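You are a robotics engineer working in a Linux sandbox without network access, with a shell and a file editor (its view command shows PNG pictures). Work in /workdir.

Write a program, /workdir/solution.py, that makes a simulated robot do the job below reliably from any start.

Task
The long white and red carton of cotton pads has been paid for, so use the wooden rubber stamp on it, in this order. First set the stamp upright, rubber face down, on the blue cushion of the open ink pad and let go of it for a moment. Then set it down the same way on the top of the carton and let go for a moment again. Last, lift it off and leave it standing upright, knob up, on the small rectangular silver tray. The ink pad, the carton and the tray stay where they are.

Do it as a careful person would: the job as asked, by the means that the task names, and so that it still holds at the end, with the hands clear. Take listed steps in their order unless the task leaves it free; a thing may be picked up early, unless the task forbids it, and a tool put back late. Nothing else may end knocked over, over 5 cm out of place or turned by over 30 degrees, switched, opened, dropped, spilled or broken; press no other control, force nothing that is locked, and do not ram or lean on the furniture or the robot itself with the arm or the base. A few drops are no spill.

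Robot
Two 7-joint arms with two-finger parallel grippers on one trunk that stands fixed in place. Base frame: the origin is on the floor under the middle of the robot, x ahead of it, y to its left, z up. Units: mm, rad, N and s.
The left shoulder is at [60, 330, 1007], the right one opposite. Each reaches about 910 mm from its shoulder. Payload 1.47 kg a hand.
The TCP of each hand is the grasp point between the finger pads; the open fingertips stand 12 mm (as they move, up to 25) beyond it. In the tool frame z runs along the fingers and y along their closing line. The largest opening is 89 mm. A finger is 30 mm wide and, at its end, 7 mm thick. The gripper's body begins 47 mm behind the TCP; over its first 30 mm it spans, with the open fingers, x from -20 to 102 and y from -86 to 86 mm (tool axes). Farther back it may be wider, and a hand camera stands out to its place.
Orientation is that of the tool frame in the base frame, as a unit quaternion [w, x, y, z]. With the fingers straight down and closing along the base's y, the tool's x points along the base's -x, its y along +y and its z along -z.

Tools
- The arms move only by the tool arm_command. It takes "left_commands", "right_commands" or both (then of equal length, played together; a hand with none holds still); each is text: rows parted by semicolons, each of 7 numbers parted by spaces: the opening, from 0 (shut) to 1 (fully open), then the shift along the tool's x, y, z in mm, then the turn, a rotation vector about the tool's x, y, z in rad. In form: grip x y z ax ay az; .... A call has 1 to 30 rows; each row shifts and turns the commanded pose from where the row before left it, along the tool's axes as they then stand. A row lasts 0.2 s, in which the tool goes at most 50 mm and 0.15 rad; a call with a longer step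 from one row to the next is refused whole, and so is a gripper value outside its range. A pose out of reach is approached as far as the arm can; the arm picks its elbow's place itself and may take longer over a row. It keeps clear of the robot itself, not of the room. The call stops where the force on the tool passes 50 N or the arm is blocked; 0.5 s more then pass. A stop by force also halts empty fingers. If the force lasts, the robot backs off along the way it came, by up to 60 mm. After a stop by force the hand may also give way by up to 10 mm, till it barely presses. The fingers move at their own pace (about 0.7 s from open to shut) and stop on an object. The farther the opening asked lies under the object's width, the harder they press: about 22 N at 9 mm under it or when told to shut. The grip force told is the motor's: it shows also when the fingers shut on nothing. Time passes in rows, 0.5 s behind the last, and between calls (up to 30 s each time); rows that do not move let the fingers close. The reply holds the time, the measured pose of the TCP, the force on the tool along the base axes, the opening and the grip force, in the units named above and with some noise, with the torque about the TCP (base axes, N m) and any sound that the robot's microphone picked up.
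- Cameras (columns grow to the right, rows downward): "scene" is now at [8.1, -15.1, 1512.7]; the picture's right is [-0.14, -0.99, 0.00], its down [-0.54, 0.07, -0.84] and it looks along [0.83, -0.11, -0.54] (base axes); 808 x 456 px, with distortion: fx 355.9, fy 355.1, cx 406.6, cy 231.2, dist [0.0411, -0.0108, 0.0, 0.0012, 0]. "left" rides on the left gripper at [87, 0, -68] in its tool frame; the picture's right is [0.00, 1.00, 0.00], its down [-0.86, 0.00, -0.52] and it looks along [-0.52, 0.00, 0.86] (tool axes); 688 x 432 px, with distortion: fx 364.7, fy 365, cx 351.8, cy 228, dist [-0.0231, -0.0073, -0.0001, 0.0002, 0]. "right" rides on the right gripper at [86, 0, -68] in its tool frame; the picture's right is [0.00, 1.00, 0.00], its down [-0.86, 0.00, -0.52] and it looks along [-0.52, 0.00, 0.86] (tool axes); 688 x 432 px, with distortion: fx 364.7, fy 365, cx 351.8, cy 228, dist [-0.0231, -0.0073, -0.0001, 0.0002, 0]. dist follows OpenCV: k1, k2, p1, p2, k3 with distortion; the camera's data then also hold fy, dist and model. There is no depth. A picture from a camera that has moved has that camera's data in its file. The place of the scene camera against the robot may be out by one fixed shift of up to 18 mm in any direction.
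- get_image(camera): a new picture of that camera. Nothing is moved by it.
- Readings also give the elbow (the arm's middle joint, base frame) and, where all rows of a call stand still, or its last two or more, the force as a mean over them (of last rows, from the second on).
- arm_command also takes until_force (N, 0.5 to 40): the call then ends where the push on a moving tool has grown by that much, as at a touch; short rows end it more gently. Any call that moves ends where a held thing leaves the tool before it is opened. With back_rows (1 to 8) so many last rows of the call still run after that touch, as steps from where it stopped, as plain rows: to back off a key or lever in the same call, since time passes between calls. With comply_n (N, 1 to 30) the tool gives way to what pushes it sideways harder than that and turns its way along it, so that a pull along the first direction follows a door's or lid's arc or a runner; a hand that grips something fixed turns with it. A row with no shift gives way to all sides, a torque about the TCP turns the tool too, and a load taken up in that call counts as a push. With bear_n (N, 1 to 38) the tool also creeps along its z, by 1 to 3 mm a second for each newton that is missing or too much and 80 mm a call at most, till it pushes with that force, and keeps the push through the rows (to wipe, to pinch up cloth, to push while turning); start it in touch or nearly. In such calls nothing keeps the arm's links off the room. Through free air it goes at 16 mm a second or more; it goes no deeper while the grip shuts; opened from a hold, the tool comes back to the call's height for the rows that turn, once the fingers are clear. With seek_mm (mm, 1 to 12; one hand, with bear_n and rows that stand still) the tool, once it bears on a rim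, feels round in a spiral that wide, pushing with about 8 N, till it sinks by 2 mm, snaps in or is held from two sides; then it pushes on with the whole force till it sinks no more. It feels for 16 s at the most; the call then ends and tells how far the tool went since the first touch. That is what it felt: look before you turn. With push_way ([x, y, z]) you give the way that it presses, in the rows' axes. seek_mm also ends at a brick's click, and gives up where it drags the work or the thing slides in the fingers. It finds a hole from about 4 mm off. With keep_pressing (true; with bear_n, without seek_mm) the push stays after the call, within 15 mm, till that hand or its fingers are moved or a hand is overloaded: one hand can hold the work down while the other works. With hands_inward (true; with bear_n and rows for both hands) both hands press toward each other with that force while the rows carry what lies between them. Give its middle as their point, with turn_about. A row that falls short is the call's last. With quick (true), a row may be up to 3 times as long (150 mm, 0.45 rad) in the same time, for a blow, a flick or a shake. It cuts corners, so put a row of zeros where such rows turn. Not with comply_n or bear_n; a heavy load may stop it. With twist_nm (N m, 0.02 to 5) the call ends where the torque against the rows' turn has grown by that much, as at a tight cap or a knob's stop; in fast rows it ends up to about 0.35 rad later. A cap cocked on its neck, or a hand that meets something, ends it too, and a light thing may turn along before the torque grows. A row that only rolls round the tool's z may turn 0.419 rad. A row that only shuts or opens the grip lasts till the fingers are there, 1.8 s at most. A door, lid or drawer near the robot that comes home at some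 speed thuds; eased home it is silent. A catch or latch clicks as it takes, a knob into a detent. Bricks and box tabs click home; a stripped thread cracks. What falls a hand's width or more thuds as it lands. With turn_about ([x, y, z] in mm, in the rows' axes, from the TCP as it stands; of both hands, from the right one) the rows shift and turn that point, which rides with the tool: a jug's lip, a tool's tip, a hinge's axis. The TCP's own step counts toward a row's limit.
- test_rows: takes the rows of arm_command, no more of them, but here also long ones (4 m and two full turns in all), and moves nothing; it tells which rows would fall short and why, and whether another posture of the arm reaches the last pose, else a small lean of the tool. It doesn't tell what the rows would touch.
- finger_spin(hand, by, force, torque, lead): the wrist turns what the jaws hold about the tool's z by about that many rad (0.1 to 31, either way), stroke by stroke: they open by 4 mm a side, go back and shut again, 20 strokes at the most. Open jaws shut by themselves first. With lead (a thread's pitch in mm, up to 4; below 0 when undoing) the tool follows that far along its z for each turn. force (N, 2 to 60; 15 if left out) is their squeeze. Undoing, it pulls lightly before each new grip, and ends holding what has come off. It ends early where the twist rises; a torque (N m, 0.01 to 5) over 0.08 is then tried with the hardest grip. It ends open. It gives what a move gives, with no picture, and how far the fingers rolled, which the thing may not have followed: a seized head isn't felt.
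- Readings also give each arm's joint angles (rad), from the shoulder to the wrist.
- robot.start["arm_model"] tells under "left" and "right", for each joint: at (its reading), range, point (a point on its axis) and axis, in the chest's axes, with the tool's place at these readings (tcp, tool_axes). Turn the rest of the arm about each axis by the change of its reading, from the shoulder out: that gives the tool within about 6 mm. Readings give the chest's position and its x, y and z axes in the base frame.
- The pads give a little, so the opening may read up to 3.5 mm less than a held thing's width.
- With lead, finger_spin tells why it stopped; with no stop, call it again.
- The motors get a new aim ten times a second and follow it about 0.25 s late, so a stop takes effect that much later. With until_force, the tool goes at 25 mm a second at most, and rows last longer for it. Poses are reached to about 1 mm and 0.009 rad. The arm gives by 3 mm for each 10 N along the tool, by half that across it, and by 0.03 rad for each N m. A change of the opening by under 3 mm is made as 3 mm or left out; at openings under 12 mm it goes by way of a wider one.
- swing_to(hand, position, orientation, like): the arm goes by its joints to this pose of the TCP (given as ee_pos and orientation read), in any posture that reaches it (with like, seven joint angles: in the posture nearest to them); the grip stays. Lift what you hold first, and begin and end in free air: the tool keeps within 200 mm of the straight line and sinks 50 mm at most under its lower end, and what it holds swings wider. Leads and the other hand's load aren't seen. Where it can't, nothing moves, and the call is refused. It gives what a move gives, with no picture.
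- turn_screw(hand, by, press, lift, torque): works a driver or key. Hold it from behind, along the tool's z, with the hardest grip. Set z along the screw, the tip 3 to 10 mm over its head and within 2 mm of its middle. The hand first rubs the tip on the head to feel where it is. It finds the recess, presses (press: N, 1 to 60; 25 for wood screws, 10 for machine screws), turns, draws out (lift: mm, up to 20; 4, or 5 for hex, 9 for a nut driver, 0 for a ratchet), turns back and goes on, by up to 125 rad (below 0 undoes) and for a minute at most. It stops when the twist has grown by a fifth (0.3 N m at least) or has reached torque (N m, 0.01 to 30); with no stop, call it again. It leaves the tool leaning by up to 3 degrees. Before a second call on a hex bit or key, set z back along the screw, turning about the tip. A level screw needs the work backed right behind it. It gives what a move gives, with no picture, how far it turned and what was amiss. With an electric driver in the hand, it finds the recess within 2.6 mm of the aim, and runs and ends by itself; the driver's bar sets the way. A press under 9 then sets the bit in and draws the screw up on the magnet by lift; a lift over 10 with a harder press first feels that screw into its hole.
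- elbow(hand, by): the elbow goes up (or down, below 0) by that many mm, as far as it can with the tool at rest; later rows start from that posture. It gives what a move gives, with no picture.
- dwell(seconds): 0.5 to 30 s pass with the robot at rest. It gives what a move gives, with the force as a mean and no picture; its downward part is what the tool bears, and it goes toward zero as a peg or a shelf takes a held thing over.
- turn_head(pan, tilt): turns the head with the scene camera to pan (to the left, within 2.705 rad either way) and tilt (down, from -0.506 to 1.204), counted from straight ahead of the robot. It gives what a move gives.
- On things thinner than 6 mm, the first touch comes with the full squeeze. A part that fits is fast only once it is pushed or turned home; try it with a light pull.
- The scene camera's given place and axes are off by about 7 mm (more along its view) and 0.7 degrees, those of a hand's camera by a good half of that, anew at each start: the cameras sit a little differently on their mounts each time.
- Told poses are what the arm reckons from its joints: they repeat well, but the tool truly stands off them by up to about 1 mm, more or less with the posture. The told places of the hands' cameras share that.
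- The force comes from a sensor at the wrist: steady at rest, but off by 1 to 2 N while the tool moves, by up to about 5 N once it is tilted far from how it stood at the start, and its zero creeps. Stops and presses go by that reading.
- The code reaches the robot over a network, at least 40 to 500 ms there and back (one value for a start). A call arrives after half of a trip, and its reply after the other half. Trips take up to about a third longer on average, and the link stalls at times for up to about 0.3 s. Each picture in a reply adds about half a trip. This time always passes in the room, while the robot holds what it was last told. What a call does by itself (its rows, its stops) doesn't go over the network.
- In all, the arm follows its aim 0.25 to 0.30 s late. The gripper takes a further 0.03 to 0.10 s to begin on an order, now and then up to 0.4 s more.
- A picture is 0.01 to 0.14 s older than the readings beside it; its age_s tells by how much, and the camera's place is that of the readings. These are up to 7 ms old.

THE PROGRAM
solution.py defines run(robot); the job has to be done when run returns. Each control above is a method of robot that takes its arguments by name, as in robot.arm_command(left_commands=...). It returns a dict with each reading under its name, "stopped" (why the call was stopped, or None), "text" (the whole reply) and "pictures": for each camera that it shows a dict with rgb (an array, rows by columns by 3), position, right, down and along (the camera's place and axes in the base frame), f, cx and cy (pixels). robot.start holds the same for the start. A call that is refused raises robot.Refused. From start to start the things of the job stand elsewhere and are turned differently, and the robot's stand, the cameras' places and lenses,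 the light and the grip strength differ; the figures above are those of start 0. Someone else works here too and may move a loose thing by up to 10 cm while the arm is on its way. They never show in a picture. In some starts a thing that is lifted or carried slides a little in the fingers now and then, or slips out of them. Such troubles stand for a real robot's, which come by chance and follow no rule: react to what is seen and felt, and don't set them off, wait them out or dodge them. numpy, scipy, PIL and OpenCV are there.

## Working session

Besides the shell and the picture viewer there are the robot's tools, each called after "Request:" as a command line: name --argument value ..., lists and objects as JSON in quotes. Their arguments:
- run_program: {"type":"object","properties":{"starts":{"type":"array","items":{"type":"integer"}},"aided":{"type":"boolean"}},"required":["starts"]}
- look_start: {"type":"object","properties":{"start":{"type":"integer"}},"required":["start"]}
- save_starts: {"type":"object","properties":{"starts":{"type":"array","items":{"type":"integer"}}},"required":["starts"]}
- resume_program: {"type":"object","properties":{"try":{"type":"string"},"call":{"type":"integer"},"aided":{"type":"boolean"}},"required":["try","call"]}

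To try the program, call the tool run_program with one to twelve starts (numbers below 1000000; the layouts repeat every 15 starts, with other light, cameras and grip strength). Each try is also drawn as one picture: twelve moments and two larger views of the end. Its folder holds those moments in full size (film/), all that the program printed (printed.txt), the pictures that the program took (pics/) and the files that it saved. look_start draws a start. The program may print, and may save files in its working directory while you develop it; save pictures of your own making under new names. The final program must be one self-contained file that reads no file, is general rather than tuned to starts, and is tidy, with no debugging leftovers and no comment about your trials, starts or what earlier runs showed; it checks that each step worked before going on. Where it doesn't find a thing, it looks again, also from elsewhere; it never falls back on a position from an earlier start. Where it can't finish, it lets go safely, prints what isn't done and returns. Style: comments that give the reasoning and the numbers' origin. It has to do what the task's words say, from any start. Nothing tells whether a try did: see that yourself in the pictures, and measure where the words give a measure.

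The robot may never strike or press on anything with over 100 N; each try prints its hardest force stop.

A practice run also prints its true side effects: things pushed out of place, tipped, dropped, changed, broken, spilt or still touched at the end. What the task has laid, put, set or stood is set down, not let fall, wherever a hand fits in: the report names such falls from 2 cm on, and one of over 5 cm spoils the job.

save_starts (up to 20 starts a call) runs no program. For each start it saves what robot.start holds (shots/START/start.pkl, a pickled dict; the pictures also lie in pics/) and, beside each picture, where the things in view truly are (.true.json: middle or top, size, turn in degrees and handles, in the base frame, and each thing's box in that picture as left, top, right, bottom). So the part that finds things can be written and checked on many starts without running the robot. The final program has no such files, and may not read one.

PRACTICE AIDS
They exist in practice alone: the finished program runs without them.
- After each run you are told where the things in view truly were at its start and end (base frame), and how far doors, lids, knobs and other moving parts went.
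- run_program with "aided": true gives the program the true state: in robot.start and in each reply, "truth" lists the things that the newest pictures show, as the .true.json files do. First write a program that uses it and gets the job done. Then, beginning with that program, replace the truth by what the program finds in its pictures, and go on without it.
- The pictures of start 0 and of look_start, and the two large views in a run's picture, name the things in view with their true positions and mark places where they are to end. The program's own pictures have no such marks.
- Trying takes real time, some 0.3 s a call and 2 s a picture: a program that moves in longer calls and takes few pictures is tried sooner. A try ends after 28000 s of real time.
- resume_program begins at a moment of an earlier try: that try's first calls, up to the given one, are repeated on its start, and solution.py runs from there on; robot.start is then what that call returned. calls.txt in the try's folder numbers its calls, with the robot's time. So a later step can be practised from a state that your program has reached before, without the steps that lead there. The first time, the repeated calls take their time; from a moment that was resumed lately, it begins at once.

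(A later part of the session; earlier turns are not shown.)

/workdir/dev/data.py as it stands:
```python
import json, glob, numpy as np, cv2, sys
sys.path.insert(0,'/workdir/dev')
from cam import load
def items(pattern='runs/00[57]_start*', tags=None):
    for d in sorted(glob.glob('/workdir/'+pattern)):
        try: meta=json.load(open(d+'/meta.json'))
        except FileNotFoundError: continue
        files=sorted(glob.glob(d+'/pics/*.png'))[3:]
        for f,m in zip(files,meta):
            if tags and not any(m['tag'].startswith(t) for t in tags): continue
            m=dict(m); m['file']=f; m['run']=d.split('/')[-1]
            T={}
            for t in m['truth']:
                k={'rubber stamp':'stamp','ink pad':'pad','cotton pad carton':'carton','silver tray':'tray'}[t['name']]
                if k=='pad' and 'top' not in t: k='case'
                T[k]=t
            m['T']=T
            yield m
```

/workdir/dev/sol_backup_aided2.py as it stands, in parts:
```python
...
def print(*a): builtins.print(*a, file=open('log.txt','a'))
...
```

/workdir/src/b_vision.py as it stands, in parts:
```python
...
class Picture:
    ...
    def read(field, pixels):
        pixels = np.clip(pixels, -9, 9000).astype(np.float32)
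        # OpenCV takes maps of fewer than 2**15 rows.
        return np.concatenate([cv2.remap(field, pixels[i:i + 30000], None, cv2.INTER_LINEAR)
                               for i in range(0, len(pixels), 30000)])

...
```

View /workdir/start0/pics/000_scene.png

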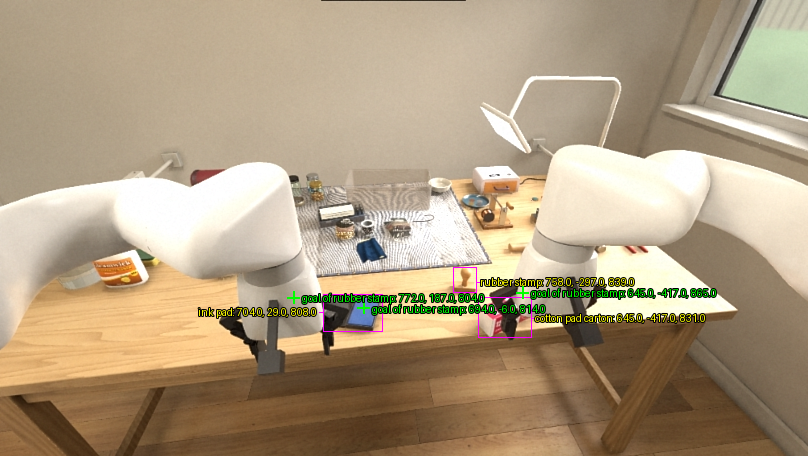

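```bash
cd /workdir; cat > dev/layouts.py <<'E'
exec(open('/workdir/dev/lib.py').read())
LAY={}
for m in items(tags=['survey']):
    k=int(m['run'].split('start')[1])
    if k>=15: continue
    LAY.setdefault(k,{}).update({n:t for n,t in m['T'].items() if n not in LAY.get(k,{})})
if __name__=='__main__':
    for k in sorted(LAY):
        print(k,{n:(t.get('top',t.get('centre')),t['yaw']) for n,t in LAY[k].items()})
E
python3 dev/layouts.py; cat dev/t16.py | head -30; cat runs/007_start10/log.txt | cut -c1-230 | grep -n -A32 "plan tray" | head -60
```

```text
0 {'stamp': ([758.0, -297.0, 839.0], 78.0), 'pad': ([694.0, -6.0, 814.0], -16.0), 'carton': ([645.0, -417.0, 831.0], -68.0), 'tray': ([772.0, 187.0, 804.0], 13.0), 'case': ([704.0, 29.0, 808.0], -16.0)}
1 {'stamp': ([663.0, -254.0, 839.0], 21.0), 'pad': ([628.0, -23.0, 814.0], -166.0), 'carton': ([773.0, -473.0, 831.0], -85.0), 'tray': ([719.0, 146.0, 804.0], -90.0), 'case': ([637.0, -58.0, 808.0], -166.0)}
2 {'stamp': ([541.0, 25.0, 839.0], 146.0), 'pad': ([554.0, 209.0, 814.0], -103.0), 'carton': ([717.0, -112.0, 831.0], -90.0), 'tray': ([682.0, 524.0, 804.0], -82.0), 'case': ([589.0, 201.0, 808.0], -103.0)}
3 {'stamp': ([556.0, -438.0, 839.0], 171.0), 'pad': ([557.0, -204.0, 814.0], -105.0), 'carton': ([647.0, -456.0, 831.0], -80.0), 'tray': ([679.0, 232.0, 804.0], 87.0), 'case': ([592.0, -213.0, 808.0], -105.0)}
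4 {'stamp': ([662.0, -235.0, 839.0], -167.0), 'pad': ([702.0, 91.0, 814.0], 79.0), 'carton': ([674.0, -477.0, 831.0], -113.0), 'tray': ([714.0, 245.0, 804.0], 19.0), 'case': ([666.0, 98.0, 808.0], 79.0)}
5 {'stamp': ([659.0, -349.0, 839.0], -100.0), 'pad': ([632.0, -47.0, 814.0], -165.0), 'carton': ([665.0, -606.0, 831.0], 53.0), 'tray': ([655.0, 117.0, 804.0], -86.0), 'case': ([642.0, -82.0, 808.0], -165.0)}
7 {'stamp': ([596.0, 13.0, 839.0], -38.0), 'pad': ([664.0, 284.0, 814.0], -72.0), 'carton': ([626.0, -149.0, 831.0], -39.0), 'tray': ([669.0, 450.0, 804.0], 171.0), 'case': ([698.0, 296.0, 808.0], -72.0)}
8 {'stamp': ([601.0, -294.0, 839.0], -169.0), 'pad': ([630.0, -79.0, 814.0], 156.0), 'carton': ([645.0, -587.0, 831.0], -87.0), 'tray': ([667.0, 152.0, 804.0], -90.0), 'case': ([615.0, -112.0, 808.0], 156.0)}
9 {'stamp': ([697.0, -170.0, 839.0], -108.0), 'pad': ([518.0, -113.0, 814.0], -81.0), 'carton': ([682.0, -460.0, 831.0], -108.0), 'tray': ([628.0, 391.0, 804.0], 76.0), 'case': ([554.0, -107.0, 808.0], -81.0)}
10 {'stamp': ([564.0, -261.0, 839.0], 57.0), 'pad': ([616.0, -103.0, 814.0], -105.0), 'carton': ([763.0, -605.0, 831.0], -93.0), 'tray': ([645.0, 325.0, 804.0], 67.0), 'case': ([651.0, -112.0, 808.0], -105.0)}
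11 {'stamp': ([614.0, -212.0, 839.0], -74.0), 'pad': ([696.0, -61.0, 814.0], 92.0), 'carton': ([768.0, -315.0, 831.0], -74.0), 'tray': ([650.0, 189.0, 804.0], 164.0), 'case': ([660.0, -62.0, 808.0], 92.0)}
12 {'stamp': ([696.0, -108.0, 839.0], -13.0), 'pad': ([552.0, -73.0, 814.0], -173.0), 'carton': ([664.0, -509.0, 831.0], -98.0), 'tray': ([633.0, 306.0, 804.0], 102.0), 'case': ([557.0, -109.0, 808.0], -173.0)}
13 {'stamp': ([710.0, -269.0, 839.0], -26.0), 'pad': ([616.0, -10.0, 814.0], 155.0), 'carton': ([629.0, -343.0, 831.0], 1.0), 'tray': ([603.0, 181.0, 804.0], -107.0), 'case': ([601.0, -43.0, 808.0], 155.0)}
14 {'stamp': ([660.0, -169.0, 839.0], 171.0), 'pad': ([539.0, -131.0, 814.0], -172.0), 'carton': ([601.0, -404.0, 831.0], -131.0), 'tray': ([644.0, 141.0, 804.0], 130.0), 'case': ([544.0, -167.0, 808.0], -172.0)}
exec(open('/workdir/dev/lib.py').read())
runs={}
for m in items(tags=['survey']): runs.setdefault(m['run'],[]).append(m)
tiles=[]
for r,ms in runs.items():
    pics=[pic_of(m) for m in ms]; T={}
    for m in ms: T.update(m['T'])
    xs=[T[k].get('centre',T[k].get('top'))[0] for k in ('pad','carton','tray','stamp')]
    e=table_front(pics,803,min(xs)); print(r[4:],e,[x-e for x in xs],end='; ')
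    im=load(ms[1]['file'])['rgb'][:,:,::-1].copy()
    for u in pics[1].pixels(patch([e],np.arange(-800,0,30),800)): cv2.circle(im,tuple(u.astype(int)),3,(0,255,0),-1)
    tiles.append(cv2.resize(im,None,fx=.36,fy=.36,interpolation=cv2.INTER_AREA))
sheet(tiles,6)
53:plan tray None
54-  67.2 go right stop=None p=[728.8, -601.6, 1008.5] F=[-0.2, 0.0, -0.5] w=62.4 g=0.1 q=[-0.75, 0.56, 0.44, 1.41, -0.11, 0.72, -0.26] | [764.0, -605.0, 901.0] 87.0 0 
55-  71.4 swing [-0.6   0.36  0.01  1.97  2.28  0.93 -2.56] right stop=None p=[682.0, -610.0, 1007.6] F=[-1.1, -0.2, 0.0] w=62.4 g=0.1 q=[-0.6, 0.36, 0.01, 1.98, 2.28, 0.93, -2.57] | [764.0, -605.0, 901.0] 87.0 0 
56-  73.4 go right stop=None p=[692.7, -609.8, 929.6] F=[-1.1, -0.3, -0.1] w=62.4 g=0.1 q=[-0.6, 0.55, 0.0, 1.94, 2.35, 1.04, -2.69] | [764.0, -605.0, 901.0] 87.0 0 
57-   pic right neck look [('rubber ', [764.0, -605.0, 901.0], 87.0, 0), ('ink pad', [616.0, -104.0, 814.0], -105.0, None), ('cotton ', [763.0, -605.0, 831.0], -93.0, 0), ('silver ', [645.0, 325.0, 804.0], 67.0, None)]
58-  74.4 go right stop=None p=[702.1, -609.2, 898.7] F=[-1.1, -0.1, -0.1] w=62.4 g=0.0 q=[-0.59, 0.63, -0.0, 1.9, 2.38, 1.07, -2.74] | [764.0, -605.0, 901.0] 87.0 0 
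59-  75.8 go right stop=None p=[752.4, -605.4, 896.1] F=[-1.2, -0.2, -0.1] w=62.4 g=0.0 q=[-0.53, 0.74, 0.0, 1.7, 2.4, 0.97, -2.7] | [764.0, -605.0, 901.0] 87.0 0 
60-  77.0 jaw 0.00 right stop=None p=[752.3, -605.1, 895.7] F=[-1.3, -0.4, -0.1] w=22.8 g=27.8 q=[-0.53, 0.74, 0.0, 1.7, 2.4, 0.97, -2.7] | [764.0, -604.0, 901.0] 87.0 0 
61-  78.2 go right stop=None p=[751.3, -605.6, 921.7] F=[-1.2, -0.1, -0.4] w=22.8 g=27.6 q=[-0.53, 0.69, 0.0, 1.72, 2.39, 0.95, -2.67] | [763.0, -605.0, 927.0] 87.0 0 
62-   pic right neck held [('rubber ', [762.0, -605.0, 927.0], 87.0, 0), ('ink pad', [616.0, -104.0, 814.0], -105.0, None), ('cotton ', [763.0, -605.0, 831.0], -93.0, 0), ('silver ', [645.0, 325.0, 804.0], 67.0, None)]
63-  83.5 go right stop=None p=[647.7, 48.3, 924.2] F=[-1.4, -0.3, -0.3] w=22.8 g=28.0 q=[0.04, 0.67, 0.36, 1.81, 2.01, 0.98, -2.65] | [652.0, 59.0, 930.0] 153.0 1 
64-   pic right neck shown [('rubber ', [651.0, 59.0, 929.0], 153.0, 1), ('ink pad', [616.0, -104.0, 814.0], -105.0, None), ('cotton ', [763.0, -605.0, 831.0], -93.0, 0), ('silver ', [645.0, 325.0, 804.0], 67.0, None)]
65-  86.1 swing [ 0.18  0.23 -0.18  1.6   0.86  1.27 -1.64] left stop=None p=[632.6, 164.0, 1088.5] F=[-0.1, 0.1, 0.4] w=88.8 g=0.0 q=[0.11, 0.23, -0.1, 1.61, 0.84, 1.26, -1.64] | [652.0, 59.0, 929.0] 153.0 1 
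66-  87.4 go left stop=None p=[641.7, 107.3, 1001.0] F=[0.1, 0.0, 0.7] w=52.8 g=0.0 q=[0.24, 0.33, -0.1, 1.71, 0.94, 1.05, -1.72] | [651.0, 59.0, 929.0] 153.0 1 
67-   pic left offered [('rubber ', [651.0, 59.0, 929.0], 153.0, 1), ('ink pad', [616.0, -104.0, 814.0], -105.0, None), ('cotton ', [763.0, -605.0, 831.0], -93.0, 0), ('silver ', [645.0, 325.0, 804.0], 67.0, None)]
68-  90.3 go left stop=None p=[649.8, 65.2, 967.8] F=[-0.1, -0.2, 0.4] w=52.8 g=0.1 q=[0.28, 0.41, -0.06, 1.68, 0.96, 0.95, -1.72] | [651.0, 59.0, 929.0] 153.0 1 
69-  91.3 jaw 0.31 left stop=None p=[650.0, 65.3, 967.9] F=[0.2, 0.0, 0.6] w=31.2 g=17.6 q=[0.28, 0.41, -0.06, 1.68, 0.96, 0.95, -1.72] | [651.0, 59.0, 929.0] 153.0 1 
70-  92.5 jaw 0.60 right stop=None p=[647.4, 48.6, 923.7] F=[-1.5, -0.1, 0.1] w=53.6 g=0.0 q=[0.04, 0.67, 0.36, 1.8, 2.0, 0.98, -2.64] | [651.0, 59.0, 929.0] 153.0 1 
71-  94.5 go right stop=None p=[611.7, -42.3, 925.7] F=[-1.5, 0.2, 0.1] w=53.6 g=0.1 q=[-0.13, 0.51, 0.33, 2.06, 1.92, 1.14, -2.66] | [651.0, 59.0, 929.0] 153.0 1 
72-   pic right given [('rubber ', [651.0, 59.0, 929.0], 153.0, 1), ('ink pad', [616.0, -104.0, 814.0], -105.0, None), ('cotton ', [763.0, -605.0, 831.0], -93.0, 0), ('silver ', [645.0, 325.0, 804.0], 67.0, None)]
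73-  96.0 go right stop=None p=[582.3, -42.0, 1059.7] F=[-1.2, -0.4, 0.0] w=53.6 g=0.1 q=[-0.15, 0.13, 0.36, 2.17, 1.91, 1.11, -2.38] | [651.0, 59.0, 929.0] 153.0 1 
74-  99.2 swing [-0.09 -0.45 -0.13  2.02 -0.    1.31 -0.21] right stop=None p=[450.1, -420.6, 1150.6] F=[-0.1, -0.4, -0.3] w=53.6 g=0.1 q=[-0.09, -0.45, -0.13, 2.02, -0.0, 1.31, -0.21] | [651.0, 59.0, 929.0] 153.0 1 
75-   pic left held [('rubber ', [651.0, 59.0, 929.0], 153.0, 1), ('ink pad', [616.0, -104.0, 814.0], -105.0, None), ('cotton ', [763.0, -605.0, 831.0], -93.0, 0), ('silver ', [645.0, 325.0, 804.0], 67.0, None)]
76- 102.3 go left stop=None p=[644.4, 214.8, 968.4] F=[-0.1, 0.3, 0.3] w=31.2 g=17.8 q=[1.59, 0.54, -1.36, 2.23, 0.42, 0.13, 0.3] | [651.0, 217.0, 930.0] -113.0 1 
77-   pic left see tray [('rubber ', [651.0, 216.0, 930.0], -113.0, 1), ('ink pad', [616.0, -104.0, 814.0], -105.0, None), ('cotton ', [763.0, -605.0, 831.0], -93.0, 0), ('silver ', [645.0, 325.0, 804.0], 67.0, None)]
78- 104.1 go left stop=None p=[638.1, 322.6, 912.5] F=[0.1, 0.1, 0.4] w=31.2 g=17.7 q=[1.04, 0.34, -0.95, 2.38, 0.33, -0.17, 0.13] | [644.0, 325.0, 874.0] -113.0 1 
79-   pic left over tray [('rubber ', [644.0, 325.0, 874.0], -113.0, 1), ('ink pad', [616.0, -104.0, 814.0], -105.0, None), ('cotton ', [763.0, -605.0, 831.0], -93.0, 0), ('silver ', [645.0, 325.0, 804.0], 67.0, None)]
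80- 105.8 go left stop=None p=[638.8, 323.8, 890.0] F=[-0.4, 0.2, 0.4] w=31.2 g=18.0 q=[0.9, 0.37, -0.8, 2.38, 0.3, -0.23, 0.16] | [645.0, 326.0, 852.0] -113.0 1 
81- 108.8 go left stop=stopped in row 12 (left hand): the force on the tool changed by as much as was asked; the commanded pose now lies on the row's line, as far along as the tool got p=[639.2, 323.3, 881.7] F=[0.0, -0.1, 0.8] w=31.
82- 109.7 jaw 0.70 left stop=None p=[639.2, 323.2, 881.7] F=[-0.2, 0.0, 0.3] w=62.0 g=0.1 q=[0.85, 0.39, -0.75, 2.38, 0.28, -0.26, 0.18] | [645.0, 325.0, 843.0] -113.0 0 
83- 111.3 dwell left stop=None p=[639.2, 323.2, 881.7] F=[-0.1, -0.1, 0.3] w=62.0 g=0.0 q=[0.85, 0.39, -0.75, 2.38, 0.28, -0.26, 0.18] | [645.0, 325.0, 843.0] -113.0 0 
84- 112.7 go left stop=None p=[591.3, 311.7, 940.9] F=[0.1, 0.1, 0.1] w=62.0 g=0.0 q=[1.7, 0.32, -1.53, 2.51, 0.51, -0.1, 0.01] | [645.0, 325.0, 843.0] -113.0 0 
85-   pic left set tray [('rubber ', [645.0, 325.0, 843.0], -113.0, 0), ('ink pad', [616.0, -104.0, 814.0], -105.0, None), ('cotton ', [763.0, -605.0, 831.0], -93.0, 0), ('silver ', [645.0, 325.0, 804.0], 67.0, None)]
```

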